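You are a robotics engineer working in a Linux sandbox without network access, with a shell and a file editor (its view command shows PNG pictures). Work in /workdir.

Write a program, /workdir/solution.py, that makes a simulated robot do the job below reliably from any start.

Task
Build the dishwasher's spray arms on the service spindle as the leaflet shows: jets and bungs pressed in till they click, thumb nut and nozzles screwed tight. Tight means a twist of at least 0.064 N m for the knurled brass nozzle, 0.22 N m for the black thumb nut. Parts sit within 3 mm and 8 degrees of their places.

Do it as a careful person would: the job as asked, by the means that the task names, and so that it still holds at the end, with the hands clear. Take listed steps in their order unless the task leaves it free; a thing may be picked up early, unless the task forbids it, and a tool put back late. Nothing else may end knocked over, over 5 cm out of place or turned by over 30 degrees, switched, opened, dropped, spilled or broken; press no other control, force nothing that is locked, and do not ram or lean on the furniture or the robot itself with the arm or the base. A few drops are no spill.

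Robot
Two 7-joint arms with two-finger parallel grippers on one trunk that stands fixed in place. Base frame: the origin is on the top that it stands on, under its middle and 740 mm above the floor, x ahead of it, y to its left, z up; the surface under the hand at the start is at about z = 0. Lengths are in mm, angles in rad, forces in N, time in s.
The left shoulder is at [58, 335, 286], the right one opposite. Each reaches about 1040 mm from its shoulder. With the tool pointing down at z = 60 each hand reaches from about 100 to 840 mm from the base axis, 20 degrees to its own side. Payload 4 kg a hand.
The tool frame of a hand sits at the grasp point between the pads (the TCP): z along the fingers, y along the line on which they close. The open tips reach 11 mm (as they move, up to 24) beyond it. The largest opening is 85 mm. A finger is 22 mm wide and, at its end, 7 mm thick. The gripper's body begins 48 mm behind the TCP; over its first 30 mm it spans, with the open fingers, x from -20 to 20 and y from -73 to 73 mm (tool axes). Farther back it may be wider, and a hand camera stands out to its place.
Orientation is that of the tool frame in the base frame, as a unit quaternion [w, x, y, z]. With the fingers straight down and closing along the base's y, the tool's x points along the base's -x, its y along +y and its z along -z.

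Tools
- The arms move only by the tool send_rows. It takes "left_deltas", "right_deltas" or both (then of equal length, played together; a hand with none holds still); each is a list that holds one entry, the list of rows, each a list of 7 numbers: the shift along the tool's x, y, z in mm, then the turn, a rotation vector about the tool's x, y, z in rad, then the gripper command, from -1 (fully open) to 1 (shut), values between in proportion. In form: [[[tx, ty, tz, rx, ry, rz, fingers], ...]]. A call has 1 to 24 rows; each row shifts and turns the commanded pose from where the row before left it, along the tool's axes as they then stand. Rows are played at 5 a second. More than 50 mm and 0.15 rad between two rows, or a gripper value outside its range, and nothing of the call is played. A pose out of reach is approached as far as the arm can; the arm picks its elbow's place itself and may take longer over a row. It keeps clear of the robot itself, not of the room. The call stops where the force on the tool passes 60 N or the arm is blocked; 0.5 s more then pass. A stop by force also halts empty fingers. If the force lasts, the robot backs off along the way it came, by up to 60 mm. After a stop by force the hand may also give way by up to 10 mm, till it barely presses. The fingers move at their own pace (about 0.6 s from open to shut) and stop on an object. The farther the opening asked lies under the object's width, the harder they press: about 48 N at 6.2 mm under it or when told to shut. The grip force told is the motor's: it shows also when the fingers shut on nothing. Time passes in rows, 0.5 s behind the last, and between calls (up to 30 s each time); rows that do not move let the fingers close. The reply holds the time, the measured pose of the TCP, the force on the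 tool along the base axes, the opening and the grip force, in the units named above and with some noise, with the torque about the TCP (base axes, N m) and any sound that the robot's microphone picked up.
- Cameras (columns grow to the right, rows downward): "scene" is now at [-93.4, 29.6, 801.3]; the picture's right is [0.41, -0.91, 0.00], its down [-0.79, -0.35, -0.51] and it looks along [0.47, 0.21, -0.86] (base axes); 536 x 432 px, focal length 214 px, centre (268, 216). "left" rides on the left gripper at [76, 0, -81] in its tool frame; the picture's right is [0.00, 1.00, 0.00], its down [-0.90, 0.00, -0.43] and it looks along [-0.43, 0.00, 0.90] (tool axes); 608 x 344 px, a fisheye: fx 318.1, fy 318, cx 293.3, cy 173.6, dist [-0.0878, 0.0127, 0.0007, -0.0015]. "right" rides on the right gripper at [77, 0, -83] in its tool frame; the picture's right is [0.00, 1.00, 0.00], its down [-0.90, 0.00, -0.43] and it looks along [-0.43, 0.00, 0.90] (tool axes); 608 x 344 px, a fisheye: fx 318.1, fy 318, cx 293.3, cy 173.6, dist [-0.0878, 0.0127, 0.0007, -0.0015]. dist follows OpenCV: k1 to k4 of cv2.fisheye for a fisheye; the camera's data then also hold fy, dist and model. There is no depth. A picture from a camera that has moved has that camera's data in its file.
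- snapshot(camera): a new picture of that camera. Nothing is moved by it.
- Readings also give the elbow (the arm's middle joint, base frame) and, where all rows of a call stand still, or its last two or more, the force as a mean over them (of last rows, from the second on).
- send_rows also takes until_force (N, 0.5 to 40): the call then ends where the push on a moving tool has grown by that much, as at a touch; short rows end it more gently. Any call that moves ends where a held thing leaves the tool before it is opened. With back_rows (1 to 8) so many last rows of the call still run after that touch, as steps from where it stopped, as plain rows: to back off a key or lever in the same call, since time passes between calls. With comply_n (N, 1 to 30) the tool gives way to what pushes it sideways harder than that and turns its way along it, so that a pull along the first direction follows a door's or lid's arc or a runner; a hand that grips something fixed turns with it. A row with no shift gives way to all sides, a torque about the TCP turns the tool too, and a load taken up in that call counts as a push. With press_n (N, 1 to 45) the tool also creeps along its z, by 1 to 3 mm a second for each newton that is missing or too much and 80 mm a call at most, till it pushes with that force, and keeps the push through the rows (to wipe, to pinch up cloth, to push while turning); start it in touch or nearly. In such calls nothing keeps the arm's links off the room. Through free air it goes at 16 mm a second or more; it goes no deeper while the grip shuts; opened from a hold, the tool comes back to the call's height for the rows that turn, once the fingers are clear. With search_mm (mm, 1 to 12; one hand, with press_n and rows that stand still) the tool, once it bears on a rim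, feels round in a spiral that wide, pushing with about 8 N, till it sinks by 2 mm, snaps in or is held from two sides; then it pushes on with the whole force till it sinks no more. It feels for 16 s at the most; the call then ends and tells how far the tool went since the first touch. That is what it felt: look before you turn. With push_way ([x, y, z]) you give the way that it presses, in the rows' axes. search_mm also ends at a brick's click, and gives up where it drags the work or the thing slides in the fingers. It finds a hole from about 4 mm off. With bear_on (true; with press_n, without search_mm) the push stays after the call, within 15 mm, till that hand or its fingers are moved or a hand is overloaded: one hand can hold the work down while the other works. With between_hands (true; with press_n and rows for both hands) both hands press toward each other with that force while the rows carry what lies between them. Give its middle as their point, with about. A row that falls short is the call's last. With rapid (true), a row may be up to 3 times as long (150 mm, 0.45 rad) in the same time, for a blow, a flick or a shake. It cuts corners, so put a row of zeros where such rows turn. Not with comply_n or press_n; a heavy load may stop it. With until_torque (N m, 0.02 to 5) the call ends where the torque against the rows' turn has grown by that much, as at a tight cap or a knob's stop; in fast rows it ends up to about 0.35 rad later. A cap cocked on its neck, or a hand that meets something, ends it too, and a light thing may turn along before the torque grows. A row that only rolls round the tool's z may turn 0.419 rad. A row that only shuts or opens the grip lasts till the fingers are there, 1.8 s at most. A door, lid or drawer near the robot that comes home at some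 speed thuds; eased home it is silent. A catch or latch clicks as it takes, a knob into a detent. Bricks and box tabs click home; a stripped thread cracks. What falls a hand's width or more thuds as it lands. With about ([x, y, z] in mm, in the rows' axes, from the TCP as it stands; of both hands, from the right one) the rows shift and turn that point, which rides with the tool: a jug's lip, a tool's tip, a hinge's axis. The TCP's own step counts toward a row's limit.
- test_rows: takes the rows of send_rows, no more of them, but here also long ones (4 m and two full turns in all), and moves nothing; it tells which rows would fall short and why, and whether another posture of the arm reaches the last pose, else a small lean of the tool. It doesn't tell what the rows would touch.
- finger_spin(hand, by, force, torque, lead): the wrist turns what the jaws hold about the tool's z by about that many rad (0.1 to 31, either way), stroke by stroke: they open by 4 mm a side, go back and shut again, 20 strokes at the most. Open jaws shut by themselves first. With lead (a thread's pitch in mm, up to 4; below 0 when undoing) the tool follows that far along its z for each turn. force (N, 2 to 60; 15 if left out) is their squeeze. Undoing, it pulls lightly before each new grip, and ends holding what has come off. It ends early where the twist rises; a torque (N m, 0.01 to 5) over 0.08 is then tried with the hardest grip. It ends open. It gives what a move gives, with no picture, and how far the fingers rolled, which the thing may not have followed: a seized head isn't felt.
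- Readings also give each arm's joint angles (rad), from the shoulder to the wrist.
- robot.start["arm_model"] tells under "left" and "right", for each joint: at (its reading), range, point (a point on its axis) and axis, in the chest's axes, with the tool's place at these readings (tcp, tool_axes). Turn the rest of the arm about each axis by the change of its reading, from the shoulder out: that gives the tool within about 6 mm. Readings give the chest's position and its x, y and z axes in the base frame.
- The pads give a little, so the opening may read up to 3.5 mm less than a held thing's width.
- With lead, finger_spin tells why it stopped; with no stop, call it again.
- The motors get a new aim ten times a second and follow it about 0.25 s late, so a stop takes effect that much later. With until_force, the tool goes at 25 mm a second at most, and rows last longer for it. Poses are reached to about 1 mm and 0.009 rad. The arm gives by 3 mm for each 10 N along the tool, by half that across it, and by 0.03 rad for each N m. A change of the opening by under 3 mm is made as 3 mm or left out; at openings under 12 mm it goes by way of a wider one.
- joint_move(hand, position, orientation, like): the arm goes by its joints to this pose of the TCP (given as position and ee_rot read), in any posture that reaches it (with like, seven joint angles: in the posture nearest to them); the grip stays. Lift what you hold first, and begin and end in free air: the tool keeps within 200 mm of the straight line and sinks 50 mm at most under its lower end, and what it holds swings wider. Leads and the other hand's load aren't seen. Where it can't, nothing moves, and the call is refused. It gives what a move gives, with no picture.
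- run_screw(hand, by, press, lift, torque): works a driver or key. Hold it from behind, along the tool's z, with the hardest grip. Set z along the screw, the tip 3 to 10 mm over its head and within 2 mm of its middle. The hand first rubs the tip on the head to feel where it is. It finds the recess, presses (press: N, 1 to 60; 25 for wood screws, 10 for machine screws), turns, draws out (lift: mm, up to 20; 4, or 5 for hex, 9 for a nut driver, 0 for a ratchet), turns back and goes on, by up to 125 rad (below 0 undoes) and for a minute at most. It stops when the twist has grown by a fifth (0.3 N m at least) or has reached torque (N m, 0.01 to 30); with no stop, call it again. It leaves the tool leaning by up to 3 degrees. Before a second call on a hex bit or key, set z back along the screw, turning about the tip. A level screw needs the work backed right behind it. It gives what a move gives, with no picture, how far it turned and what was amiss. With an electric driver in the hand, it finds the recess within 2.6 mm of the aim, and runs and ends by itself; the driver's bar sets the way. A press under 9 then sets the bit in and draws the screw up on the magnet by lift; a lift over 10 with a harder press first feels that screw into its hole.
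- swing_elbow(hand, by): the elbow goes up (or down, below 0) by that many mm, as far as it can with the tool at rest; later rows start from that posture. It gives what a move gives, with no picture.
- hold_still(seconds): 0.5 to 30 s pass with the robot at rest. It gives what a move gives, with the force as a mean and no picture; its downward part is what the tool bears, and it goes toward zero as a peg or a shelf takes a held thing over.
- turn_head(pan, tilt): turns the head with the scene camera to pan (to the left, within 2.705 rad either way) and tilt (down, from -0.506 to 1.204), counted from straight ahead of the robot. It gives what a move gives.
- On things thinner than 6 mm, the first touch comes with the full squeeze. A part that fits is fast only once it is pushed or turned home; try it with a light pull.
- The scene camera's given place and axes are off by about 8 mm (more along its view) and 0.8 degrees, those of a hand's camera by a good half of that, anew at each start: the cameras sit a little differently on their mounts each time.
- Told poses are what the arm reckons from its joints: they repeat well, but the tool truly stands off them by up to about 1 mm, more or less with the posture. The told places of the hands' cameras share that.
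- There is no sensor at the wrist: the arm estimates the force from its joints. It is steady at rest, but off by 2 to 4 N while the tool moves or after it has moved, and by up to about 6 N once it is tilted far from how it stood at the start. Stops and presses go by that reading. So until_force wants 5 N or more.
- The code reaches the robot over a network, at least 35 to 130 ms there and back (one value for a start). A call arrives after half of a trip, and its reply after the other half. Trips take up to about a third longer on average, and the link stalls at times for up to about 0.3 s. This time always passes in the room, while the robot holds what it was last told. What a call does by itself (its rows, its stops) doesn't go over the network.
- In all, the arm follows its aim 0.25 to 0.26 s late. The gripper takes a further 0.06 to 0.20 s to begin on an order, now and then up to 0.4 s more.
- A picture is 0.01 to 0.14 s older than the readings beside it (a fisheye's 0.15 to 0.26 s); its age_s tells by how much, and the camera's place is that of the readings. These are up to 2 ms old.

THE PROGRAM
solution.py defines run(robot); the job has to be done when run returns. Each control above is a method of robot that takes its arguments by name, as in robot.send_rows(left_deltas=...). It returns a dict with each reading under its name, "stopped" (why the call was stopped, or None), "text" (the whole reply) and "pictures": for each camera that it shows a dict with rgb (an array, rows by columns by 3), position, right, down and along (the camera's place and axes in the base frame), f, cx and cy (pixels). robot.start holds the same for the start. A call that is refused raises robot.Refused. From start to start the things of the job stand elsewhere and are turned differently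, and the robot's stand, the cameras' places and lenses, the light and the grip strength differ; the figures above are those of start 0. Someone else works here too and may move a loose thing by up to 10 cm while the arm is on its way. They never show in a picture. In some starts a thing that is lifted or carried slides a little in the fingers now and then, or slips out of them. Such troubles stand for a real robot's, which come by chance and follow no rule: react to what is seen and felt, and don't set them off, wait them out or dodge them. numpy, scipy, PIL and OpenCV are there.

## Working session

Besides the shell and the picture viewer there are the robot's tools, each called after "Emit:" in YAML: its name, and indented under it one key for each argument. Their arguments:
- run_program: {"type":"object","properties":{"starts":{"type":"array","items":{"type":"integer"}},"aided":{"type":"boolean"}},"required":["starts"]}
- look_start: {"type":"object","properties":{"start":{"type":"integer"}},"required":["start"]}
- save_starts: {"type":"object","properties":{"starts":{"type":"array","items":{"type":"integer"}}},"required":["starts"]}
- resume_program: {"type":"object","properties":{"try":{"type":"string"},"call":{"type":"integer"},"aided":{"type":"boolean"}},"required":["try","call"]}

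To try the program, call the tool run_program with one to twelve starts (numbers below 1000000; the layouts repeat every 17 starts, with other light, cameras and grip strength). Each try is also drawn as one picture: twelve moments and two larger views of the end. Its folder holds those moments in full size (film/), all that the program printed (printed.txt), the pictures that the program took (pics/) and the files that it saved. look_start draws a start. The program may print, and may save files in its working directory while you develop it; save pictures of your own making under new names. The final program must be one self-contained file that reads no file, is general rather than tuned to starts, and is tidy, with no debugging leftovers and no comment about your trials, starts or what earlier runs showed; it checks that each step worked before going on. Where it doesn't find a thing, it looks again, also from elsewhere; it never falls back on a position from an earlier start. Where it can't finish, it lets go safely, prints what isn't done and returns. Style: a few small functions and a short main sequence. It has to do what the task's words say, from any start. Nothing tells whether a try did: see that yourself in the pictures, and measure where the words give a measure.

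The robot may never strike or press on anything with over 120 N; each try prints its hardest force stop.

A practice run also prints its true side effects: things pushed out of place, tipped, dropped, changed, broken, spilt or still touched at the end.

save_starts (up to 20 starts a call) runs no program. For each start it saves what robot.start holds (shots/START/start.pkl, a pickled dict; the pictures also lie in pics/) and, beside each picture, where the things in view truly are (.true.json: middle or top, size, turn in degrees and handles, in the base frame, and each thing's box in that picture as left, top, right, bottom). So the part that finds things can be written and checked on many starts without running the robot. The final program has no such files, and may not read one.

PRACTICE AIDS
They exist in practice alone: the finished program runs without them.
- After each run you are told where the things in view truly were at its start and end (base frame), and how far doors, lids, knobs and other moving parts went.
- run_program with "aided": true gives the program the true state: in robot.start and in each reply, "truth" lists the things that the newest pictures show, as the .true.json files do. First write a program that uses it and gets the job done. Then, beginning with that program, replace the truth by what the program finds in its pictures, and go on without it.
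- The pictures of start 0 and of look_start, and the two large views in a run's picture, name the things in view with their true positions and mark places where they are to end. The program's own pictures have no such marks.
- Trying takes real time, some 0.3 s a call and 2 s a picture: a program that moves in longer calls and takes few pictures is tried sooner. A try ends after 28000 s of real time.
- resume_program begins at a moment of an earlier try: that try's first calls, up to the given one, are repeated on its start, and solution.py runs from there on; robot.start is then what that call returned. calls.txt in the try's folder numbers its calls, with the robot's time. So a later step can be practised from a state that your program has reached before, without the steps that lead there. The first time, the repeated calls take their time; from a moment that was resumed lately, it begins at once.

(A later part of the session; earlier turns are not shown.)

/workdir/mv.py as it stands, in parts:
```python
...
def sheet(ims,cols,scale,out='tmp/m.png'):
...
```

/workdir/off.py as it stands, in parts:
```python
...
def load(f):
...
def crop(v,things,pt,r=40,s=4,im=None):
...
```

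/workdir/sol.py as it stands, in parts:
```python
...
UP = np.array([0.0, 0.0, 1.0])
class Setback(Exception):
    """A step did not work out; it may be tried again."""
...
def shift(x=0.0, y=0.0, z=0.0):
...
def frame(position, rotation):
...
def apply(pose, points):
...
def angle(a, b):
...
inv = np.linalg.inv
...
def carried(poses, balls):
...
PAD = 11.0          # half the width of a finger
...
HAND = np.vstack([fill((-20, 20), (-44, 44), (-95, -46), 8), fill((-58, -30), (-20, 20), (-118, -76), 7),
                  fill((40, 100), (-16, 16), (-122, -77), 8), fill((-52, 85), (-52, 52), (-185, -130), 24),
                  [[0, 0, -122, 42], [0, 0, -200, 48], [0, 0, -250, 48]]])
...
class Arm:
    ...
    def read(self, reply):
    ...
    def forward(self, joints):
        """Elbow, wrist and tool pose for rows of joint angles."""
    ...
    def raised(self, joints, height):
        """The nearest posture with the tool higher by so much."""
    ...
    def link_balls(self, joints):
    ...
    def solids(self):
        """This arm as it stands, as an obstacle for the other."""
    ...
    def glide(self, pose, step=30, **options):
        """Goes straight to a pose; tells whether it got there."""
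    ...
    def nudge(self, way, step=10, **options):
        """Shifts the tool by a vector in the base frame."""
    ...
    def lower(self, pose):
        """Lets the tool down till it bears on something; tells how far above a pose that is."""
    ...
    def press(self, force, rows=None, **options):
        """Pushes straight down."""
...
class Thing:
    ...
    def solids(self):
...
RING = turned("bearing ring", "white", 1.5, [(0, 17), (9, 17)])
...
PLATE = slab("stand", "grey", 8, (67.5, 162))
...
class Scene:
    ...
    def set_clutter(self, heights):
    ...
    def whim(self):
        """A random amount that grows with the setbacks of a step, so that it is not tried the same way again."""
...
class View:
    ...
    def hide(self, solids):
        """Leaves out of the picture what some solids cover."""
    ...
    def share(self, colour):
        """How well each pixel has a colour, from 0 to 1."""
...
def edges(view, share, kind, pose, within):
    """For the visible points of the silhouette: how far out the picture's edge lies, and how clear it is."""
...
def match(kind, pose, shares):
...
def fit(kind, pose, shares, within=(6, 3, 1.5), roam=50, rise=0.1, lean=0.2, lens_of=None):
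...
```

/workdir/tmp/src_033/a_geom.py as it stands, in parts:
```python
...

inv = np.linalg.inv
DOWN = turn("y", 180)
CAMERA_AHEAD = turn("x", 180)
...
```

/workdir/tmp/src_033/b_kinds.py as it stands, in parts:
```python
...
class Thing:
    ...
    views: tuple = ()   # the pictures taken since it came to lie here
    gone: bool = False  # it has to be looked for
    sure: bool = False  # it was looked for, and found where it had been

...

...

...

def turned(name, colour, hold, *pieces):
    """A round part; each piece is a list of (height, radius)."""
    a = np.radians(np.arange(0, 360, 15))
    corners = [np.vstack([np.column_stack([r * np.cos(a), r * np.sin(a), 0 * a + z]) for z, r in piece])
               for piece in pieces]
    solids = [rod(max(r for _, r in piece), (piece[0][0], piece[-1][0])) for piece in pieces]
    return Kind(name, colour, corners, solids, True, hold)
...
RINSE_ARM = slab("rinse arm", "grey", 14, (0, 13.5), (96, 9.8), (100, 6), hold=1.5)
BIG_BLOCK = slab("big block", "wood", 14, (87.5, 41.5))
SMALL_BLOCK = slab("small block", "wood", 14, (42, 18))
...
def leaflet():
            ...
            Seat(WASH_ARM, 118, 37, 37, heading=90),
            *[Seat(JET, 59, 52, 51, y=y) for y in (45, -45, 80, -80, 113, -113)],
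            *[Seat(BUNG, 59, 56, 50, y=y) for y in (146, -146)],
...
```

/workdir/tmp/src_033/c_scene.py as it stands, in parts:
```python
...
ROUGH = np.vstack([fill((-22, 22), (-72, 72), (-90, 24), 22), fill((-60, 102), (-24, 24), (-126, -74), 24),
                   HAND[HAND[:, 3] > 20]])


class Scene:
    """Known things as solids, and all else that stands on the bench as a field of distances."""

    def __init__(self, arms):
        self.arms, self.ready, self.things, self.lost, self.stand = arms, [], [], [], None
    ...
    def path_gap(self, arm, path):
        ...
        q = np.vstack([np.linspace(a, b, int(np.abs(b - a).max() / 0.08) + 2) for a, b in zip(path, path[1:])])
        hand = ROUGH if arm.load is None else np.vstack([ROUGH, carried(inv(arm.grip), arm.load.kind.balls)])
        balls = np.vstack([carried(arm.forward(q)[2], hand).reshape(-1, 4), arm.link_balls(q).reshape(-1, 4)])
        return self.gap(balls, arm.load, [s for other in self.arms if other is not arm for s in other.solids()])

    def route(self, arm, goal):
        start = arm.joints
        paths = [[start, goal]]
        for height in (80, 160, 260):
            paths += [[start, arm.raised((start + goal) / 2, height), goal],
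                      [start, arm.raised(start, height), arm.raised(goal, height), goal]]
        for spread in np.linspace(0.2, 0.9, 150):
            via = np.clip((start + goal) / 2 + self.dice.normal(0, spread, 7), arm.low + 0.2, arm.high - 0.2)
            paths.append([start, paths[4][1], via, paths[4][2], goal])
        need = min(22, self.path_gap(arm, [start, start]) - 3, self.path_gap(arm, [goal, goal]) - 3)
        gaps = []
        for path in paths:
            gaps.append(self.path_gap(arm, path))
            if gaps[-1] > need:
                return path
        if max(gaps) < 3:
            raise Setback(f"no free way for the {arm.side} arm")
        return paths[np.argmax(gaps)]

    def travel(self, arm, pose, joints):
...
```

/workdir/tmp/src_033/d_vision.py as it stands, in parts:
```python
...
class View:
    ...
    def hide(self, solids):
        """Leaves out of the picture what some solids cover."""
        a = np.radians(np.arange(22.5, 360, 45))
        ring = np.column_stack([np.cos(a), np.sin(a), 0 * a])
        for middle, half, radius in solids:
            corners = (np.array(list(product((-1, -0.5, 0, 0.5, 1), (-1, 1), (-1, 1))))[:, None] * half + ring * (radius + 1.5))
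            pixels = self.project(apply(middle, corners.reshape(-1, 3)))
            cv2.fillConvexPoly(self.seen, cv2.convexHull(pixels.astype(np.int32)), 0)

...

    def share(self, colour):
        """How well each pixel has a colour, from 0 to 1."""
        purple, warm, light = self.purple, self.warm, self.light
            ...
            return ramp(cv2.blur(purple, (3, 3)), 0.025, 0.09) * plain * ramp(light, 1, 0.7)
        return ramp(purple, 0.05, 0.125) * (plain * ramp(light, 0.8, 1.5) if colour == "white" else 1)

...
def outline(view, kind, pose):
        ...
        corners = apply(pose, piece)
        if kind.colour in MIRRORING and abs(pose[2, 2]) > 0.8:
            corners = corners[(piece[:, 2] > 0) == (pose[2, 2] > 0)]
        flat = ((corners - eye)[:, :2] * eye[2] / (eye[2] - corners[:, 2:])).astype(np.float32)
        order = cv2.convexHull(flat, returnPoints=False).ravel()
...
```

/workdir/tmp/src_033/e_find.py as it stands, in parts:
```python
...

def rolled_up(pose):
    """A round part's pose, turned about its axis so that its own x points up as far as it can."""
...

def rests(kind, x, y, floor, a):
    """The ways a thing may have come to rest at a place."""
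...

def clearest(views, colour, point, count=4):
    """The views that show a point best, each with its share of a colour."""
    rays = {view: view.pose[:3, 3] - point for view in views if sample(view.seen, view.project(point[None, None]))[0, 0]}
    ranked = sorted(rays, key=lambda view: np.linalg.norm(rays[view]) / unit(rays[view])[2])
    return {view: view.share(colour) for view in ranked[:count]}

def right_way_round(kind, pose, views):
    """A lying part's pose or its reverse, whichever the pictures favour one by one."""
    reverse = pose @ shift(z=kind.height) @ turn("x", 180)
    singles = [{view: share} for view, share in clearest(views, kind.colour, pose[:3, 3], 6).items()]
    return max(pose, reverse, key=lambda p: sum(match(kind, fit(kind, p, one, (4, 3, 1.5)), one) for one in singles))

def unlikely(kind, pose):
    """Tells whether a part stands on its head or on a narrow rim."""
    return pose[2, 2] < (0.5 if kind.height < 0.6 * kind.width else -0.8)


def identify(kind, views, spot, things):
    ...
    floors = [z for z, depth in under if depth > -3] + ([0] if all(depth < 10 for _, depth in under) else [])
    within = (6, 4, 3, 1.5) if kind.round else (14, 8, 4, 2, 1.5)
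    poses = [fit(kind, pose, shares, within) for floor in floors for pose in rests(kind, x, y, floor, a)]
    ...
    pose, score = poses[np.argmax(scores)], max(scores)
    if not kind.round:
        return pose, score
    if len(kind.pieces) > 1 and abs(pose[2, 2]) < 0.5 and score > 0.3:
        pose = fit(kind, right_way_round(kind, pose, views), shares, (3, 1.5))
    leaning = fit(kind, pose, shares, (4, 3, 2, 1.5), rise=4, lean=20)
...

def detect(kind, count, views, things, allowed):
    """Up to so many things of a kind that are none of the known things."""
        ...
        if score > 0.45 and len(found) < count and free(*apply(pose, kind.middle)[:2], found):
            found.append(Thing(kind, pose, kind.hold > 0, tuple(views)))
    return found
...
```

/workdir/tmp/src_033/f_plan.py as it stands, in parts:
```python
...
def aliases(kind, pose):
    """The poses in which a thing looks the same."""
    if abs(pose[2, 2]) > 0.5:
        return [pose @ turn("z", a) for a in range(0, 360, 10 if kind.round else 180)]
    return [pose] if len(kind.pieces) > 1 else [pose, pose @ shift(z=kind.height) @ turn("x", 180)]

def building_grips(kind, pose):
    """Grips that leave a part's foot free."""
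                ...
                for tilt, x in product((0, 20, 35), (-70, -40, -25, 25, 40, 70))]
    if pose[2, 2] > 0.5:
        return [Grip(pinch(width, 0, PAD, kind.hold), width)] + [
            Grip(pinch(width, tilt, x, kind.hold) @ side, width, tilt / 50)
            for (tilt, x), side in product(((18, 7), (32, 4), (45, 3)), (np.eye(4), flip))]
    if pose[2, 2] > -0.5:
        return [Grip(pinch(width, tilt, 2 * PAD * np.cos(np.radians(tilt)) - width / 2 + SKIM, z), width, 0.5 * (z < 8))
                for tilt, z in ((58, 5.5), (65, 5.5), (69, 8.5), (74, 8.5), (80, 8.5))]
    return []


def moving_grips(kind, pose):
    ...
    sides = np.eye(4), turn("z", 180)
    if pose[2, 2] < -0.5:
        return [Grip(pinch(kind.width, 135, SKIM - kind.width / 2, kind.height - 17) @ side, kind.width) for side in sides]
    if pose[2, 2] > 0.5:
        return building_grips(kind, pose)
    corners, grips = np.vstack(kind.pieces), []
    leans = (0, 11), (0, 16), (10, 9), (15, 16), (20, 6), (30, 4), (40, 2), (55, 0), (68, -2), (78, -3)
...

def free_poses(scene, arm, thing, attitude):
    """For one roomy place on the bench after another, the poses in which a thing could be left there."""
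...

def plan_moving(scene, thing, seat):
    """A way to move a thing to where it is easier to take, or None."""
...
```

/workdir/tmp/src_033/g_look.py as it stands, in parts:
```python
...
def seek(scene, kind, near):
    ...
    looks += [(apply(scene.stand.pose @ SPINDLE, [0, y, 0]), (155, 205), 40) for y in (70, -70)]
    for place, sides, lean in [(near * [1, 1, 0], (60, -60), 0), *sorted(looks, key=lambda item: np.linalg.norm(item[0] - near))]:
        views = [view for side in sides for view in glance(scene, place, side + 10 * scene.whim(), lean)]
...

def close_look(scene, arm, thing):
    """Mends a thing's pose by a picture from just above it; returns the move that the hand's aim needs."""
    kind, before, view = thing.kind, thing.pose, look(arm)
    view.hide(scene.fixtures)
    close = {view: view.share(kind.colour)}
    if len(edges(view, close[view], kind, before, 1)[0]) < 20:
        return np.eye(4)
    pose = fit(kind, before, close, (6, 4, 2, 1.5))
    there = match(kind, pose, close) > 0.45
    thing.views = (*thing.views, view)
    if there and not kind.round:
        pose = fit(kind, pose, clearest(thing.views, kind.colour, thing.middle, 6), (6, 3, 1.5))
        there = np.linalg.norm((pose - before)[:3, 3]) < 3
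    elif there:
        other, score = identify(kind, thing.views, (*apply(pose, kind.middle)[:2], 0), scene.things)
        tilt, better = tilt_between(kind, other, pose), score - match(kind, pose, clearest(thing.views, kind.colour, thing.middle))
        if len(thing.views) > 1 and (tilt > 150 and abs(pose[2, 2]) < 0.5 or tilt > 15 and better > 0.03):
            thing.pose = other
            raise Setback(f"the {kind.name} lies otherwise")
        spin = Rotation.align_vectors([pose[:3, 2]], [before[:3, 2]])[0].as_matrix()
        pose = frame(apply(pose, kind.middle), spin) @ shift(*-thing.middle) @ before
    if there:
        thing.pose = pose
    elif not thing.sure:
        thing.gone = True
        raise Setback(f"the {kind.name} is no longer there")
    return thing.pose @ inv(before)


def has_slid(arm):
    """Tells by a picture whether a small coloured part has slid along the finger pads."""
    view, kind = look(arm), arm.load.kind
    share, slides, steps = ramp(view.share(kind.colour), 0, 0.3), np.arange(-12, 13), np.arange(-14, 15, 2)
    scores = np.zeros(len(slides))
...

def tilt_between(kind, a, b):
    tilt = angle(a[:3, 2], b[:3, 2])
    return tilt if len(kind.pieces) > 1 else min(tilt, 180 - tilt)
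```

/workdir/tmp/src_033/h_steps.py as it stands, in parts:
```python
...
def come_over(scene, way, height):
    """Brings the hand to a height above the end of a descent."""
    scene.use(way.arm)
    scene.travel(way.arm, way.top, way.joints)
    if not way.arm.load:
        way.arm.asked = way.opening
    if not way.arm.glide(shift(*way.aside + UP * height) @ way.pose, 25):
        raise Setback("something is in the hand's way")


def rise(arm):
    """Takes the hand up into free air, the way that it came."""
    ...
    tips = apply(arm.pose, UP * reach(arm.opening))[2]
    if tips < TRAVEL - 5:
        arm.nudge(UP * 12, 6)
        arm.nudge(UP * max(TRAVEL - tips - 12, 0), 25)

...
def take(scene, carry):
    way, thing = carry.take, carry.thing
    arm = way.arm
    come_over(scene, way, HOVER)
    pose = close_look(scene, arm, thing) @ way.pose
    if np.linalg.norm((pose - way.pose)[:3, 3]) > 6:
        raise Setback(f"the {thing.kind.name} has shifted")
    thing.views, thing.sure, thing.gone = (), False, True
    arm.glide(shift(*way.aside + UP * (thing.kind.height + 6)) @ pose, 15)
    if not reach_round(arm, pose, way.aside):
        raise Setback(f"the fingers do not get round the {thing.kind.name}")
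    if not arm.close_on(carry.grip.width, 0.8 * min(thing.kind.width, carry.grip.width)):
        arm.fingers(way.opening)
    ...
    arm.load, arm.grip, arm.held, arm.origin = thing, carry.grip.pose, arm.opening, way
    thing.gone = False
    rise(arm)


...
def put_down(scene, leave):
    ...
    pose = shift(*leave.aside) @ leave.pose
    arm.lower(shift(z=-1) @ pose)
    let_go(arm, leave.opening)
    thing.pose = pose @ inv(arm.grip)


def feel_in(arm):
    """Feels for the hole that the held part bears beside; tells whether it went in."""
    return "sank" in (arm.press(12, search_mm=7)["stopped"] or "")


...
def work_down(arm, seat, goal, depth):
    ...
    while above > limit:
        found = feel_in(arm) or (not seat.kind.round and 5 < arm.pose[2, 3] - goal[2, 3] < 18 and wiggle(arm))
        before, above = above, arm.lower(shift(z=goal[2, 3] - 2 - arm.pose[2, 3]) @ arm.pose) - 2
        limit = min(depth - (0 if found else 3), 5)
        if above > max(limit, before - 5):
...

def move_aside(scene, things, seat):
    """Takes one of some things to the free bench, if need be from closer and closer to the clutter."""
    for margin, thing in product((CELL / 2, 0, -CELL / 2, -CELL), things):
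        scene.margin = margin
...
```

View /workdir/tmp/m.png

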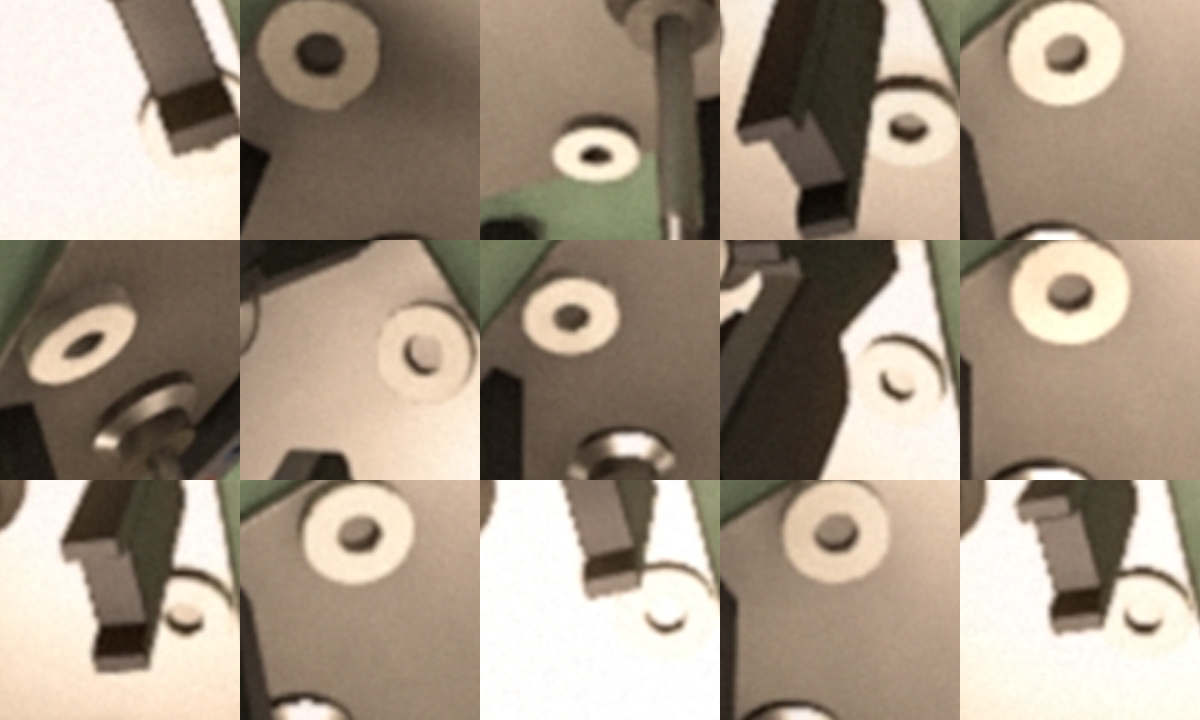

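```bash
cd /workdir; python3 - <<'E'
import re
def sub(f,a,b):
    s=open(f).read(); assert s.count(a)==1,(f,a,s.count(a)); open(f,'w').write(s.replace(a,b))
f='src/c_scene.py'
sub(f,'''                   HAND[HAND[:, 3] > 20]])
''','''                   HAND[HAND[:, 3] > 20]])


def bulk(arm):
    """The hand and its load, roughly, as balls in the tool's frame."""
    return ROUGH if arm.load is None else np.vstack([ROUGH, carried(inv(arm.grip), arm.load.kind.balls)])
''')
sub(f,'''        hand = ROUGH if arm.load is None else np.vstack([ROUGH, carried(inv(arm.grip), arm.load.kind.balls)])
        balls = np.vstack([carried(arm.forward(q)[2], hand).reshape(-1, 4), arm.link_balls(q).reshape(-1, 4)])
''','''        balls = np.vstack([carried(arm.forward(q)[2], bulk(arm)).reshape(-1, 4), arm.link_balls(q).reshape(-1, 4)])
''')
sub(f,'''    def route(self, arm, goal):
        start = arm.joints
        paths = [[start, goal]]
        for height in (80, 160, 260):
            paths += [[start, arm.raised((start + goal) / 2, height), goal],
                      [start, arm.raised(start, height), arm.raised(goal, height), goal]]
        for spread in np.linspace(0.2, 0.9, 150):
            via = np.clip((start + goal) / 2 + self.dice.normal(0, spread, 7), arm.low + 0.2, arm.high - 0.2)
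            paths.append([start, paths[4][1], via, paths[4][2], goal])
        need = min(22, self.path_gap(arm, [start, start]) - 3, self.path_gap(arm, [goal, goal]) - 3)
        gaps = []
        for path in paths:
            gaps.append(self.path_gap(arm, path))
            if gaps[-1] > need:
                return path
        if max(gaps) < 3:
            raise Setback(f"no free way for the {arm.side} arm")
        return paths[np.argmax(gaps)]
''','''    def leeway(self, arm, top):
        """How far under a pose in free air a load can be carried: what is carried low does not fall far."""
        for depth in range(0, 200, 10):
            balls = carried(shift(z=-depth - 10) @ top, bulk(arm))
            if self.gap(balls, arm.load) < 22 or (balls[:, 2] - balls[:, 3]).min() < 40:
                return depth
        return 0

    def paths(self, arm, start, goal):
        """Ways from one set of joint angles to another, the low ones first."""
        if arm.load:
            for via in np.linspace(goal, start, 6)[1:4]:
                yield [start, arm.raised(via, arm.pose[2, 3] - arm.forward(via)[2][0, 2, 3]), goal]
        yield [start, goal]
        for height in (30, 80, 160, 260):
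            yield [start, arm.raised((start + goal) / 2, height), goal]
            yield [start, arm.raised(start, height), arm.raised(goal, height), goal]
        for spread in np.linspace(0.2, 0.9, 150):
            via = np.clip((start + goal) / 2 + self.dice.normal(0, spread, 7), arm.low + 0.2, arm.high - 0.2)
            yield [start, arm.raised(start, 160), via, arm.raised(goal, 160), goal]

    def route(self, arm, goal):
        need = min(22 if arm.load is None else 16, *(self.path_gap(arm, [q, q]) - 3 for q in (arm.joints, goal)))
        best, widest = None, 3
        for path in self.paths(arm, arm.joints, goal):
            gap = self.path_gap(arm, path)
            if gap > need:
                return path
            if gap > widest:
                best, widest = path, gap
        if best is None:
            raise Setback(f"no free way for the {arm.side} arm")
        return best
''')
f='src/h_steps.py'
sub(f,'''    scene.use(way.arm)
    scene.travel(way.arm, way.top, way.joints)
    if not way.arm.load:
        way.arm.asked = way.opening
    if not way.arm.glide(shift(*way.aside + UP * height) @ way.pose, 25):
''','''    arm = way.arm
    scene.use(arm)
    if arm.load:
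        depth = scene.leeway(arm, way.top)
        scene.travel(arm, shift(z=-depth) @ way.top, arm.raised(way.joints, -depth))
    else:
        scene.travel(arm, way.top, way.joints)
        arm.asked = way.opening
    if not arm.glide(shift(*way.aside + UP * height) @ way.pose, 25):
''')
sub(f,'''def rise(arm):''','''def rise(arm, height=TRAVEL):''')
sub(f,'''    if tips < TRAVEL - 5:
        arm.nudge(UP * 12, 6)
        arm.nudge(UP * max(TRAVEL - tips - 12, 0), 25)''','''    if tips < height - 5:
        arm.nudge(UP * 12, 6)
        arm.nudge(UP * max(height - tips - 12, 0), 25)''')
sub(f,'''    thing.gone = False
    rise(arm)
''','''    thing.gone = False
    rise(arm, TRAVEL - scene.leeway(arm, way.top))
''')
sub(f,'''    if np.linalg.norm((pose - way.pose)[:3, 3]) > 6:
        raise Setback(f"the {thing.kind.name} has shifted")
''','')
sub(f,'''def feel_in(arm):
    """Feels for the hole that the held part bears beside; tells whether it went in."""
    return "sank" in (arm.press(12, search_mm=7)["stopped"] or "")
''','''def feel_in(arm, goal):
    """Feels for the hole that the held part bears beside, and sets it straight again; tells whether it went in."""
    sank = "sank" in (arm.press(12, search_mm=7)["stopped"] or "")
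    if angle(arm.pose[:3, 1], goal[:3, 1]) + angle(arm.pose[:3, 2], goal[:3, 2]) > 1.5:
        arm.glide(shift(*((arm.pose - goal) @ inv(arm.grip))[:3, 3]) @ goal)
    return sank
''')
sub(f,'''        found = feel_in(arm) or (not''','''        found = feel_in(arm, goal) or (not''')
sub(f,'''(0 if found else 3)''','''(0 if found else 2)''')
f='src/g_look.py'
s=open(f).read()
a=s.index('def close_look'); b=s.index('def has_slid')
s=s[:a]+'''def close_look(scene, arm, thing):
    """Mends a thing's pose by a picture from just above it; returns the move that the hand's aim needs."""
    kind, before, view = thing.kind, thing.pose, look(arm)
    view.hide(scene.fixtures)
    close, views = {view: view.share(kind.colour)}, (*thing.views, view)
    if len(edges(view, close[view], kind, before, 1)[0]) < 20:
        return np.eye(4)
    pose = fit(kind, before, close, (6, 4, 2, 1.5))
    there = match(kind, pose, close) > 0.45
    if kind.round:
        there = there and (thing.sure or not lies_otherwise(scene, kind, pose, views))
        spin = Rotation.align_vectors([pose[:3, 2]], [before[:3, 2]])[0].as_matrix()
        pose = frame(apply(pose, kind.middle), spin) @ shift(*-thing.middle) @ before
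    else:
        pose = fit(kind, pose, clearest(views, kind.colour, thing.middle, 6), (6, 3, 1.5))
    if there and np.linalg.norm(apply(pose, kind.middle) - thing.middle) < (5 if kind.round else 3):
        thing.pose = pose
    elif not thing.sure:
        thing.gone = True
        raise Setback(f"the {kind.name} does not lie as it did")
    return thing.pose @ inv(before)


def lies_otherwise(scene, kind, pose, views):
    """Tells whether the pictures favour another attitude for a round part."""
    other, score = identify(kind, views, (*apply(pose, kind.middle)[:2], 0), scene.things)
    tilt = angle(other[:3, 2], pose[:3, 2])
    if tilt > 150:
        return len(views) > 1 and len(kind.pieces) > 1 and abs(pose[2, 2]) < 0.5
    return len(views) > 1 and tilt > 15 and score > match(kind, pose, clearest(views, kind.colour, pose[:3, 3])) + 0.03


'''+s[b:]
a=s.index('\n\ndef tilt_between')
s=s[:a]
open(f,'w').write(s)
E
tail -20 src/g_look.py; cat tmp/p1.py; cat tmp/v1.py
```

```text
def lies_otherwise(scene, kind, pose, views):
    """Tells whether the pictures favour another attitude for a round part."""
    other, score = identify(kind, views, (*apply(pose, kind.middle)[:2], 0), scene.things)
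    tilt = angle(other[:3, 2], pose[:3, 2])
    if tilt > 150:
        return len(views) > 1 and len(kind.pieces) > 1 and abs(pose[2, 2]) < 0.5
    return len(views) > 1 and tilt > 15 and score > match(kind, pose, clearest(views, kind.colour, pose[:3, 3])) + 0.03


def has_slid(arm):
    """Tells by a picture whether a small coloured part has slid along the finger pads."""
    view, kind = look(arm), arm.load.kind
    share, slides, steps = ramp(view.share(kind.colour), 0, 0.3), np.arange(-12, 13), np.arange(-14, 15, 2)
    scores = np.zeros(len(slides))
    for i, slide in enumerate(slides):
        points, pixels, ways = outline(view, kind, arm.pose @ shift(slide) @ inv(arm.grip))
        between = np.abs(apply(inv(arm.pose), points)[:, 1]) < kind.width / 4
        scores[i] = np.mean(-np.sign(steps) * sample(share, pixels[between, None] + ways[between, None] * steps[:, None]))
    return scores.max() > scores[np.abs(slides) <= 3].max() + 0.05
# offline planner test on surveyed layouts
import sys; sys.path.insert(0,'/workdir'); sys.path.insert(0,'/workdir/tmp')
from cal import *
class R: start=pickle.load(open('shots/0/start.pkl','rb'))
def mk(s):
    f=f'tmp/scene{s}.pkl'
    if not os.path.exists(f):
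        V,arms,T=cal(s); S=[v for v in V if v.tag in('survey','cal')]
        st=Thing(PLATE,arms['left'].plate,False); things=[st]
        for k,n in((BIG_BLOCK,1),(SMALL_BLOCK,1),(WASH_ARM,1),(RINSE_ARM,1),(JET,6),(BUNG,2),(NOZZLE,2),(RING,1),(SLEEVE,1),(NUT,1)):
            fo=detect(k,n,S,things,lambda x,y:abs(y-st.pose[1,3])<520 and x<620)
            for th in fo: th.loose=k.colour!='wood'
            things+=fo
        pickle.dump(([(t.kind.name,t.pose,t.loose) for t in things],clutter(S,things)),open(f,'wb'))
    th,H=pickle.load(open(f,'rb')); K={k.name:k for k in(PLATE,BIG_BLOCK,SMALL_BLOCK,WASH_ARM,RINSE_ARM,JET,BUNG,NOZZLE,RING,SLEEVE,NUT)}
    arms=[Arm(R,'left'),Arm(R,'right')]; sc=Scene(arms); sc.things=[Thing(K[n],p,l) for n,p,l in th]; sc.stand=sc.things[0]; sc.set_clutter(H)
    sc.ready=arms if sc.stand.middle[1]<400 else arms[:1]
    for a in arms: park(sc,a)
    return sc
def park(sc,a):
    best=min((a.posture([shift(*a.rest)@turn('z',t)@CAMERA_AHEAD],a.joints) for t in range(0,360,30)),key=lambda x:x[1]); setq(a,best[0])
def setq(a,q): a.joints=q; a.pose=a.forward(q)[2][0]
def go(sc,d):
    for o in sc.arms:
        if o is not d.arm: park(sc,o)
    try: n=len(sc.route(d.arm,d.joints))
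    except Setback: n='NOROUTE'
    setq(d.arm,d.joints); return n
def do(sc,c,tag,t):
    a=c.take.arm; n1=go(sc,c.take); a.load,a.grip=c.thing,c.grip.pose; n2=go(sc,c.leave); a.load=None
    print('  %-5s %-13s %-5s at %s tilt %3.0f/%3.0f grip %.1f cost %.1f/%.1f open %.0f/%.0f route %s/%s  %.1fs'%(tag,c.thing.kind.name,a.side,c.thing.middle.round(),angle(c.take.pose[:3,2],-UP),angle(c.leave.pose[:3,2],-UP),c.grip.cost,c.take.cost,c.leave.cost,c.take.opening-c.grip.width,c.leave.opening-c.grip.width,n1,n2,time.time()-t))
    c.thing.pose=c.leave.pose@inv(c.grip.pose)
def play(sc):
    for th in sc.things:
        if th.loose and sc.stand.inside(th.middle)>-5:
            t=time.time(); c=plan_moving(sc,th,[q for q in leaflet() if q.kind is th.kind][-1])
            if c: do(sc,c,'clear',t)
            else: print('  CANNOT CLEAR',th.kind.name,th.middle-sc.stand.middle,heading(th.pose[:3,2]))
    for seat in leaflet():
        for i in range(3):
            t=time.time(); ths=[x for x in sc.things if x.loose and x.kind is seat.kind]; c=plan_building(sc,seat,ths)
            if c: do(sc,c,'build',t); c.thing.loose=False; c.thing.pose=seat.pose(sc.stand,seat.home); break
            c=next(filter(None,(plan_moving(sc,x,seat) for x in ths)),None)
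            if c: do(sc,c,'move',t)
            else: print('  STUCK',seat.kind.name,seat.x,seat.y,[x.middle for x in ths]); break
        else: print('  FAILED',seat.kind.name,seat.x,seat.y)
if __name__=='__main__':
    for s in map(int,sys.argv[1:]): print('---',s,Y[s]); play(mk(s))
# survey detection on the pictures of whole runs, against the truth told at the start
import sys,re; sys.path.insert(0,'/workdir')
from vw import *
import json
for run in sys.argv[1:]:
    L=open(f'runs/{run}/log.txt').read(); t=float(re.search(r'([\d.]+) survey ->',L)[1]); V=views(run,0,t)
    old=re.findall(r'^      (\D+) \[(.*?)\] tilt (\d+) hd (\S+)',L,re.M)
    sc=Scene([]); find_stand(sc,V); sc.set_clutter(clutter(V,sc.things))
    for v in V: v.hide(sc.fixtures)
    t0=time.time()
    for kind,count in STOCK.items(): sc.things+=detect(kind,count,V,sc.things,partial(in_work_area,sc,sc.stand.middle,np.inf))
    out=[]
    for n,p,tl,hd in old:
        p=np.array(p.split(),float); c=min((x for x in sc.things if x.kind.name==n),key=lambda x:np.linalg.norm(x.middle-p),default=None)
        if c is None: out.append(f'{n} MISSING'); continue
        h=heading(-c.pose[:3,2]); d=np.linalg.norm(c.middle-p); dh=abs((h-float(hd)+180)%360-180)*(c.kind.round and int(tl)>45)
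        if d>1.2 or dh>8: out.append('%s %s d %.1f hd %s->%.0f'%(n,p,d,hd,h))
    print(run,len(old),len(sc.things),out,'%.0fs'%(time.time()-t0))
```

```bash
cd /workdir; python3 - <<'E'
def sub(f,a,b):
    s=open(f).read(); assert s.count(a)==1,(f,a,s.count(a)); open(f,'w').write(s.replace(a,b))
sub('src/d_vision.py','''        return ramp(purple, 0.05, 0.125) * (plain * ramp(light, 0.8, 1.5) if colour == "white" else 1)''',
'''        if colour == "white":
            return ramp(purple, 0.05, 0.125) * plain * np.log(np.maximum(light / 0.7, 1)) / 0.5
        return ramp(purple, 0.05, 0.125)''')
E
cat > tmp/w2.py <<'E'
import sys; sys.path.insert(0,'/workdir')
from vw import *
V=views('033_start48',130,900)
P=np.array([393,362,17.])
sh=[v for v in V if 30<v.project(P[None])[0,0]<578 and 30<v.project(P[None])[0,1]<314 and np.linalg.norm(v.pose[:3,3]-P)<380]
good={v:v.share('white') for v in (sh[4],sh[7],sh[9],sh[1])}
pose=fit(RING,shift(*P[:2],8),good,(14,10,6,4,2,1.5)); print(pose[:3,3])
st=Thing(PLATE,shift(356.1,420.3))
a=np.radians(np.arange(0,360,20)); c=np.column_stack([np.cos(a),np.sin(a),0*a]); ims=[]
for v in sh[:24]:
    v.hide(st.solids[1:])
    top=np.median(sample(v.light,v.project(pose[:3,3]+UP*9+c*12)[None])); gr=np.median(sample(v.light,v.project(pose[:3,3]+c*26)[None]))
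    one={v:v.share('white')}; p=fit(RING,pose,one,(4,3,1.5))
    print('ring %.2f ground %.2f match %.2f moved %.1f'%(top,gr,match(RING,p,one),np.linalg.norm((p-pose)[:3,3])))
    ims.append(crop(v,[(RING,p)],pose[:3,3],40,2,np.dstack([np.clip(one[v]*100,0,255).astype(np.uint8)]*3)))
sheet(ims,8,1)
E
python3 tmp/w2.py
```

```text
[405.24 360.91   8.02]
ring 1.81 ground 1.95 match 0.21 moved 1.8
ring 1.62 ground 0.85 match 0.86 moved 0.9
ring 2.07 ground 1.13 match 0.96 moved 1.3
ring 2.82 ground 0.90 match 0.51 moved 1.5
ring 2.08 ground 1.21 match 0.91 moved 0.2
ring 2.50 ground 0.95 match 0.97 moved 0.6
ring 2.16 ground 1.97 match 0.34 moved 0.6
ring 2.15 ground 0.95 match 0.97 moved 0.2
ring 2.06 ground 1.97 match 0.29 moved 3.6
ring 1.86 ground 0.93 match 0.79 moved 0.5
ring 2.04 ground 1.07 match 0.32 moved 1.5
ring 2.15 ground 1.26 match 0.92 moved 0.5
ring 1.95 ground 1.82 match 0.28 moved 1.7
ring 1.97 ground 1.28 match 0.82 moved 0.1
ring 2.10 ground 1.36 match 0.28 moved 1.8
ring 2.01 ground 1.42 match 0.74 moved 0.3
ring 1.96 ground 0.90 match 0.95 moved 0.5
ring 1.92 ground 1.78 match 0.28 moved 1.6
ring 2.22 ground 0.97 match 0.98 moved 0.3
ring 2.15 ground 1.10 match 0.81 moved 0.9
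ring 1.90 ground 1.72 match 0.36 moved 1.9
ring 1.86 ground 1.69 match 0.24 moved 0.4
ring 1.85 ground 1.16 match 0.96 moved 1.4
ring 1.80 ground 0.88 match 0.92 moved 0.8
```

View /workdir/tmp/m.png

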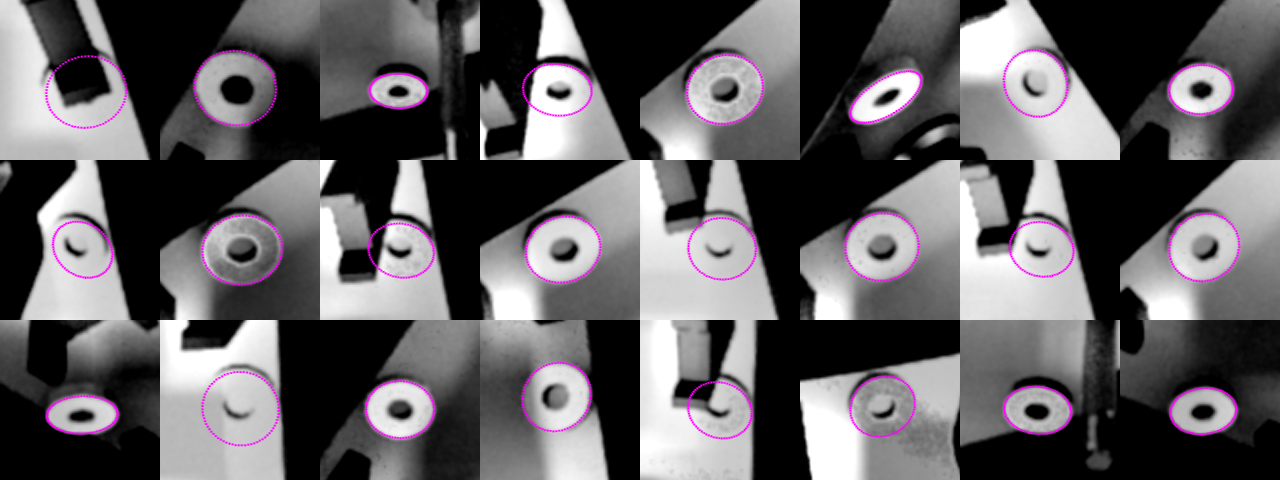

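```bash
cd /workdir; cat > tmp/ed.py <<'E'
def sub(f,a,b):
    f='/workdir/src/'+f; s=open(f).read(); assert s.count(a)==1,(f,a,s.count(a)); open(f,'w').write(s.replace(a,b))
def between(f,a,b,new):
    f='/workdir/src/'+f; s=open(f).read(); assert s.count(a)==1,(f,a,s.count(a)); i=s.index(a); j=s.index(b,i+1) if b else len(s); open(f,'w').write(s[:i]+new+s[j:])
E
python3 - <<'E'
import sys; sys.path.insert(0,'/workdir/tmp')
from ed import *
sub('a_geom.py','''inv = np.linalg.inv
''','''def circle(radius, count):
    a = np.linspace(0, 2 * np.pi, count, endpoint=False)
    return radius * np.column_stack([np.cos(a), np.sin(a), 0 * a])


inv = np.linalg.inv
''')
sub('b_kinds.py','''    a = np.radians(np.arange(0, 360, 15))
    corners = [np.vstack([np.column_stack([r * np.cos(a), r * np.sin(a), 0 * a + z]) for z, r in piece])
               for piece in pieces]
''','''    corners = [np.vstack([circle(r, 24) + UP * z for z, r in piece]) for piece in pieces]
''')
sub('b_kinds.py','''    gone: bool = False  # it has to be looked for
''','''    score: float = 1    # how clearly they showed it
    gone: bool = False  # it has to be looked for
''')
sub('b_kinds.py','''BIG_BLOCK = slab(''','''JET_HOLES = (45, -45, 80, -80, 113, -113)     # along the wash arm; each is ringed in blue
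BIG_BLOCK = slab(''')
sub('b_kinds.py','''for y in (45, -45, 80, -80, 113, -113)],''','''for y in JET_HOLES],''')
f='d_vision.py'
sub(f,'''        a = np.radians(np.arange(22.5, 360, 45))
        ring = np.column_stack([np.cos(a), np.sin(a), 0 * a])
        for middle, half, radius in solids:
            corners = (np.array(list(product((-1, -0.5, 0, 0.5, 1), (-1, 1), (-1, 1))))[:, None] * half + ring * (radius + 1.5))
''','''        corners = np.array(list(product((-1, -0.5, 0, 0.5, 1), (-1, 1), (-1, 1))))[:, None]
        for middle, half, radius in solids:
''')
sub(f,'''corners.reshape(-1, 3)))
            cv2.fill''','''(corners * half + circle(radius + 1.5, 12)).reshape(-1, 3)))
            cv2.fill''')
sub(f,'''    def share(self, colour):''','''    def drowns(self, colour, point):
        """Tells whether a white part would be lost in the glare round a point."""
        pixels = self.project(point + circle(26, 18))[None]
        return colour == "white" and np.sum(sample(self.seen, pixels) * np.sign(sample(self.light, pixels) - 1.6)) > 0

    def share(self, colour):''')
sub(f,'''"""How well each pixel has a colour, from 0 to 1."""''','''"""How well each pixel has a colour: 0 for not at all, 1 or more for clearly."""''')
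sub(f,'''ramp(purple, 0.05, 0.125) * plain * np.log''','''ramp(purple, 0.04, 0.105) * plain * np.log''')
sub(f,'''        if kind.colour in MIRRORING and abs(pose[2, 2]) > 0.8:
            corners = corners[(piece[:, 2] > 0) == (pose[2, 2] > 0)]
''','''        up = np.abs(pose[2, :3]).argmax()
        if kind.colour in MIRRORING and (abs(pose[2, 2]) > 0.8 or not kind.round):
            corners = corners[(piece - kind.middle)[:, up] * pose[2, up] > 0]
''')
f='e_find.py'
between(f,'def rests(','def clearest(','''def rolled(kind, degrees):
    """A spray arm on the bench, turned about its length."""
    pose = turn("x", degrees) @ shift(*-kind.middle)
    return shift(z=-apply(pose, kind.pieces[0])[:, 2].min()) @ pose


def rests(kind, x, y, floor, a):
    """The ways a thing may have come to rest at a place."""
    poses = [shift(x, y, floor) @ turn("z", a)]
    if kind.round:
        poses += [lying(kind, x, y, floor, a) for a in range(0, 360 if len(kind.pieces) > 1 else 180, 45)]
    elif kind.hold:
        poses += [poses[0] @ turn("y", taper) @ rolled(kind, 90) for taper in (-2, 0, 2)]
    if len(kind.pieces) > 1:
        poses.append(shift(x, y, floor + kind.height) @ DOWN)
    return poses


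''')
sub(f,'''    rays = {view: view.pose[:3, 3] - point for view in views if sample(view.seen, view.project(point[None, None]))[0, 0]}
''','''    rays = {view: view.pose[:3, 3] - point for view in views
            if sample(view.seen, view.project(point[None, None]))[0, 0] and not view.drowns(colour, point)}
''')
sub(f,'''def unlikely(kind, pose):
    """Tells whether a part stands on its head or on a narrow rim."""
    return pose[2, 2] < (0.5 if kind.height < 0.6 * kind.width else -0.8)
''','''def right_way_up(pose, views):
    """The wash arm's pose or the one turned over, whichever has its blue rings where the pictures show them."""
    rings = np.vstack([circle(7, 12) + [x, 0, WASH_ARM.height] for x in JET_HOLES])

    def blue(pose, view):
        points = apply(pose, rings)
        pixels, facing = view.project(points)[None], np.maximum(unit(view.pose[:3, 3] - points) @ pose[:3, 2], 0)
        return (sample(view.seen, pixels) * facing * (sample(cv2.dilate(view.share("blue"), None), pixels) - 0.1)).sum()

    return max(pose, pose @ turned_over(WASH_ARM), key=lambda p: sum(blue(p, view) for view in views))


def unlikely(kind, pose):
    """Tells whether a part stands on its head or on a narrow rim."""
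    return pose[2, 2] < (0.5 if kind.height < 0.6 * kind.width else -0.8)
''')
sub(f,'''    reverse = pose @ shift(z=kind.height) @ turn("x", 180)
''','''    reverse = pose @ turned_over(kind)
''')
sub(f,'''def rolled_up(pose):''','''def turned_over(kind):
    return shift(z=kind.height) @ turn("x", 180)


def rolled_up(pose):''')
between(f,'''    if not kind.round:
        return pose, score''','def detect(','''    if not kind.hold:
        return pose, score
    if len(kind.pieces) > 1 and abs(pose[2, 2]) < 0.5 and score > 0.3:
        pose = fit(kind, right_way_round(kind, pose, views), shares, (3, 1.5))
    leaning = fit(kind, pose, shares, within, rise=4, lean=20)
    if angle(leaning[:3, 2], pose[:3, 2]) > (10 if kind.round else 1.5) and match(kind, leaning, shares) > score + 0.12:
        pose, score = leaning, match(kind, leaning, shares)
    return rolled_up(pose) if kind.round else right_way_up(pose, shares) if kind is WASH_ARM else pose, score


''')
sub(f,'''within = (6, 4, 3, 1.5) if kind.round''','''within = (6, 4, 3, 1.5) if kind.round''')
sub(f,'''found.append(Thing(kind, pose, kind.hold > 0, tuple(views)))''','''found.append(Thing(kind, pose, kind.hold > 0, tuple(views), score))''')
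f='g_look.py'
between(f,'''    for place, sides, lean in [(near''','def close_look','''    looks.sort(key=lambda item: np.linalg.norm(item[0] - near))
    found = []
    for place, sides, lean in [(near * [1, 1, 0], (60, -60), 0), *looks]:
        views = [view for side in sides for view in glance(scene, place, side + 10 * scene.whim(), lean)]
        for middle, far in (near, 15), (place, 110 if lean else 190):
            found += detect(kind, 1, views, scene.things, partial(in_work_area, scene, middle, far))
        if any(thing.score > 0.7 for thing in found):
            break
    if not found:
        raise Setback(f"a {kind.name} is not to be found")
    thing = max(found, key=lambda thing: thing.score)
    thing.sure = np.linalg.norm(thing.middle - near) < 3
    scene.things.append(thing)
    scene.set_clutter(scene.heights * ~(covered(thing) & (scene.heights < 60)))


''')
sub(f,'''    if len(edges(view, close[view], kind, before, 1)[0]) < 20:''','''    if len(edges(view, close[view], kind, before, 1)[0]) < 20 or view.drowns(kind.colour, thing.middle):''')
f='f_plan.py'
between(f,'''    if abs(pose[2, 2]) > 0.5:
        return [pose @ turn("z", a)''','def building_grips','''    if abs(pose[2, 2]) > 0.5 or not kind.round:
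        return [pose @ turn("z", a) for a in range(0, 360, 10 if kind.round else 180)]
    return [pose] if len(kind.pieces) > 1 else [pose, pose @ turned_over(kind)]


''')
sub(f,'''    if not kind.round:
        return [Grip(pinch(width, tilt, x + PAD, kind.hold), width, abs(x) / 60 + abs(tilt) / 40)
                for tilt, x in product((0, 20, 35), (-70, -40, -25, 25, 40, 70))]
''','''    if not kind.round:
        return [Grip(pinch(width, tilt, x + PAD, kind.hold), width, abs(x) / 60 + abs(tilt) / 40)
                for tilt, x in product((0, 20, 35), (-70, -40, -25, 25, 40, 70)) if pose[2, 2] > 0.5]
''')
sub(f,'''    if pose[2, 2] < -0.5:
        return [Grip(pinch(kind.width, 135, SKIM - kind.width / 2, kind.height - 17) @ side, kind.width) for side in sides]
    if pose[2, 2] > 0.5:
        return building_grips(kind, pose)
''','''    if pose[2, 2] > 0.5:
        return building_grips(kind, pose)
    if not kind.round:
        roll, width, height = (180, kind.width, kind.height) if pose[2, 2] < -0.5 else (90, kind.height, kind.width)
        return [Grip(inv(rolled(kind, roll)) @ pinch(width, 0, x + PAD, height - 12) @ side, width, abs(x) / 30)
                for x, side in product((0, 20, -20, 40, -40), sides)]
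    if pose[2, 2] < -0.5:
        return [Grip(pinch(kind.width, 135, SKIM - kind.width / 2, kind.height - 17) @ side, kind.width) for side in sides]
''')
between(f,'def free_poses','def plan_moving','''def free_grounds(scene, arm, thing):
    """For one roomy place on the bench after another, the ways in which a thing could be turned there."""
    kind, y = thing.kind, scene.stand.middle[1]
    x_half, y_half = np.array([kind.span, kind.span if kind.round else kind.width / 2]) + 40
    footprint = fill((-x_half, x_half), (-y_half, y_half), (3, 19), 8)
    places = np.array([(x, y + dy, 0) for x in range(180, 521, 30) for dy in range(-390, 391, 30)])
    effort = (np.abs(np.linalg.norm((places - arm.shoulder)[:, :2], axis=1) - 430)
              + 0.4 * np.linalg.norm(places - thing.middle, axis=1))
    for place in places[effort.argsort()]:
        grounds = [shift(*place) @ turn("z", a) for a in range(0, 360, 360 if kind.round and thing.pose[2, 2] > 0.5 else 30)]
        grounds = [ground for ground in grounds if scene.gap(carried(ground, footprint), thing) > 2]
        if grounds:
            yield grounds


def leaving_attitudes(thing):
    """How a thing is let go, and how it is taken up later; a spray arm is leant till it falls over by a quarter turn."""
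    kind, up = thing.kind, thing.pose[2, 2]
    if up > 0.5:
        return np.eye(4), np.eye(4)
    if kind.round:
        return lying(kind, 0, 0, 0, 0), lying(kind, 0, 0, 0, 0)
    return rolled(kind, 45) if up > -0.5 else shift(z=20) @ rolled(kind, 105), np.eye(4)


def plan_leaving(scene, take, thing, grip, seat):
    """The best descent that leaves a thing on the free bench, such that it can be taken from there to a seat."""
    first, later = leaving_attitudes(thing)
    options = seatings(scene, seat, later)
    for grounds in islice(free_grounds(scene, take.arm, thing), 0, 90, 3):
        leaves = []
        for ground in grounds:
            leave = descent_to(scene, take.arm, grip, thing.kind, ground @ first, thing, take.joints)
            onward = leave and best_carry(scene, thing, ground @ later, options)
            if onward:
                leave.cost += onward.cost
                leaves.append(leave)
        if leaves:
            return cheapest(leaves)
    return None


''')
f='h_steps.py'
sub(f,'''    arm.lower(shift(z=-1) @ pose)
    let_go(arm, leave.opening)
    thing.pose = pose @ inv(arm.grip)
''','''    arm.lower(shift(z=-1) @ pose)
    if abs(pose[2, 1]) > 0.5:
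        arm.aside, thing.gone = -25 * pose[:3, 2], True
    let_go(arm, leave.opening)
    thing.pose = pose @ inv(arm.grip)
''')
sub(f,'''                move_aside(scene, things, seat)
    if seat.part is None:''','''                move_aside(scene, things, seat)
                recover(scene)
    if seat.part is None:''')
E
sh mk.sh; cat > tmp/sk.py <<'E'
# replay the first looks of the seeks of a run: tmp/sk.py RUN [max]
import sys,re; sys.path.insert(0,'/workdir'); sys.path.insert(0,'/workdir/tmp')
from vw import *
from sc import K,scene
def seeks(run):
    L=open(f'runs/{run}/log.txt').read().split('\n'); out=[]; last=None
    for i,l in enumerate(L):
        if 'SETBACK' in l: last=int(float(l.split()[0])+.001)
        m=re.match(r"\s*([\d.]+) seek \('(.*?)', array\(\[(.*?)\]",l)
        if m and last is not None:
            e=next((x for x in L[i+1:] if 'seek ->' in x or 'SETBACK' in x),None)
            if e: out.append((float(m[1]),float(e.split()[0]),K[m[2]],np.array(m[3].split(','),float),last,e[8:120]))
    return out
def load_scene(run,t,kind,near):
    for tt in (t,t-1,t+1):
        if os.path.exists(f'runs/{run}/scene{tt}.pkl'): sc=scene(run,tt)
    c=[x for x in sc.things if x.kind is kind]
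    if c:
        x=min(c,key=lambda x:np.linalg.norm(x.middle-near))
        if np.linalg.norm(x.middle-near)<30: sc.things.remove(x)
    return sc
if __name__=='__main__':
  for run in sys.argv[2:]:
    for t0,t1,kind,near,ts,res in seeks(run)[:int(sys.argv[1])]:
        sc=load_scene(run,ts,kind,near); V=views(run,t0,t1+.1)
        for v in V: v.hide(sc.fixtures)
        print(run,t0,res)
        for i in range(0,len(V),2):
            for th in detect(kind,2,V[i:i+2],sc.things,partial(in_work_area,sc,V[i].pose[:3,3],260)):
                print('      look',i//2,th.middle.round(1),'up',th.pose[:3,2].round(2),'x',th.pose[:3,0].round(2),'score %.2f'%th.score)
E
python3 tmp/sk.py 2 033_start48 033_start50
```

```text
033_start48 122.2 seek -> bearing ring [559.4 285.6  17. ] tilt 90 hd 165.4  (1.1s)
      look 1 [118.6 363.    3.5] up [0.21 0.06 0.98] x [-0.94 -0.28  0.22] score 0.89
      look 2 [507.8 361.6  17. ] up [ 1.   -0.07 -0.  ] x [ 0. -0.  1.] score 0.58
      look 2 [509.8 402.9  17. ] up [ 1.  -0.1 -0. ] x [ 0. -0.  1.] score 0.57
033_start48 186.4 seek -> bearing ring [509.9 402.5  17. ] tilt 90 hd 178.1  (0.4s)
033_start50 250.2 seek -> wash arm [343.5 162.3  19. ] tilt 0 hd -88.8  (2.5s)
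      look 0 [234.9 132.8  20.5] up [-0.99 -0.12  0.  ] x [ 0.12 -0.99 -0.  ] score 0.62
      look 1 [236.1 131.1  22.5] up [-0.99 -0.12 -0.09] x [ 0.12 -0.99 -0.  ] score 0.71
      look 1 [330.5 159.7  28.5] up [ 1. -0.  0.] x [-0. -1. -0.] score 0.63
033_start50 289.5 !! SETBACK a wash arm is not to be found
      look 0 [234.7 131.2  20.5] up [-0.99 -0.12 -0.  ] x [ 0.12 -0.99  0.  ] score 0.72
      look 1 [236.4 127.1  20.5] up [-0.99 -0.13 -0.  ] x [ 0.13 -0.99 -0.03] score 0.71
      look 2 [234.9 128.   21.9] up [-0.99 -0.13  0.02] x [ 0.13 -0.99 -0.03] score 0.68
      look 3 [234.6 131.3  20.5] up [-0.99 -0.12 -0.  ] x [ 0.12 -0.99  0.  ] score 0.65
      look 3 [364.2 186.   28.5] up [-0.96 -0.    0.27] x [ 0.01 -1.    0.04] score 0.53
      look 4 [236.3 132.8  21.9] up [-0.99 -0.12 -0.05] x [ 0.12 -0.99 -0.  ] score 0.83
      look 6 [242.8  79.3  20.5] up [0.99 0.12 0.  ] x [ 0.12 -0.99 -0.03] score 0.56
      look 7 [373.7 134.4  28.6] up [-0.91 -0.    0.41] x [ 0.   -1.   -0.01] score 0.52
      look 8 [378.9 198.5  19. ] up [ 0. -0. -1.] x [-0.04 -1.    0.  ] score 0.66
      look 8 [231.3 163.5  20.5] up [-1.   -0.09 -0.  ] x [ 0.09 -1.   -0.03] score 0.54
```

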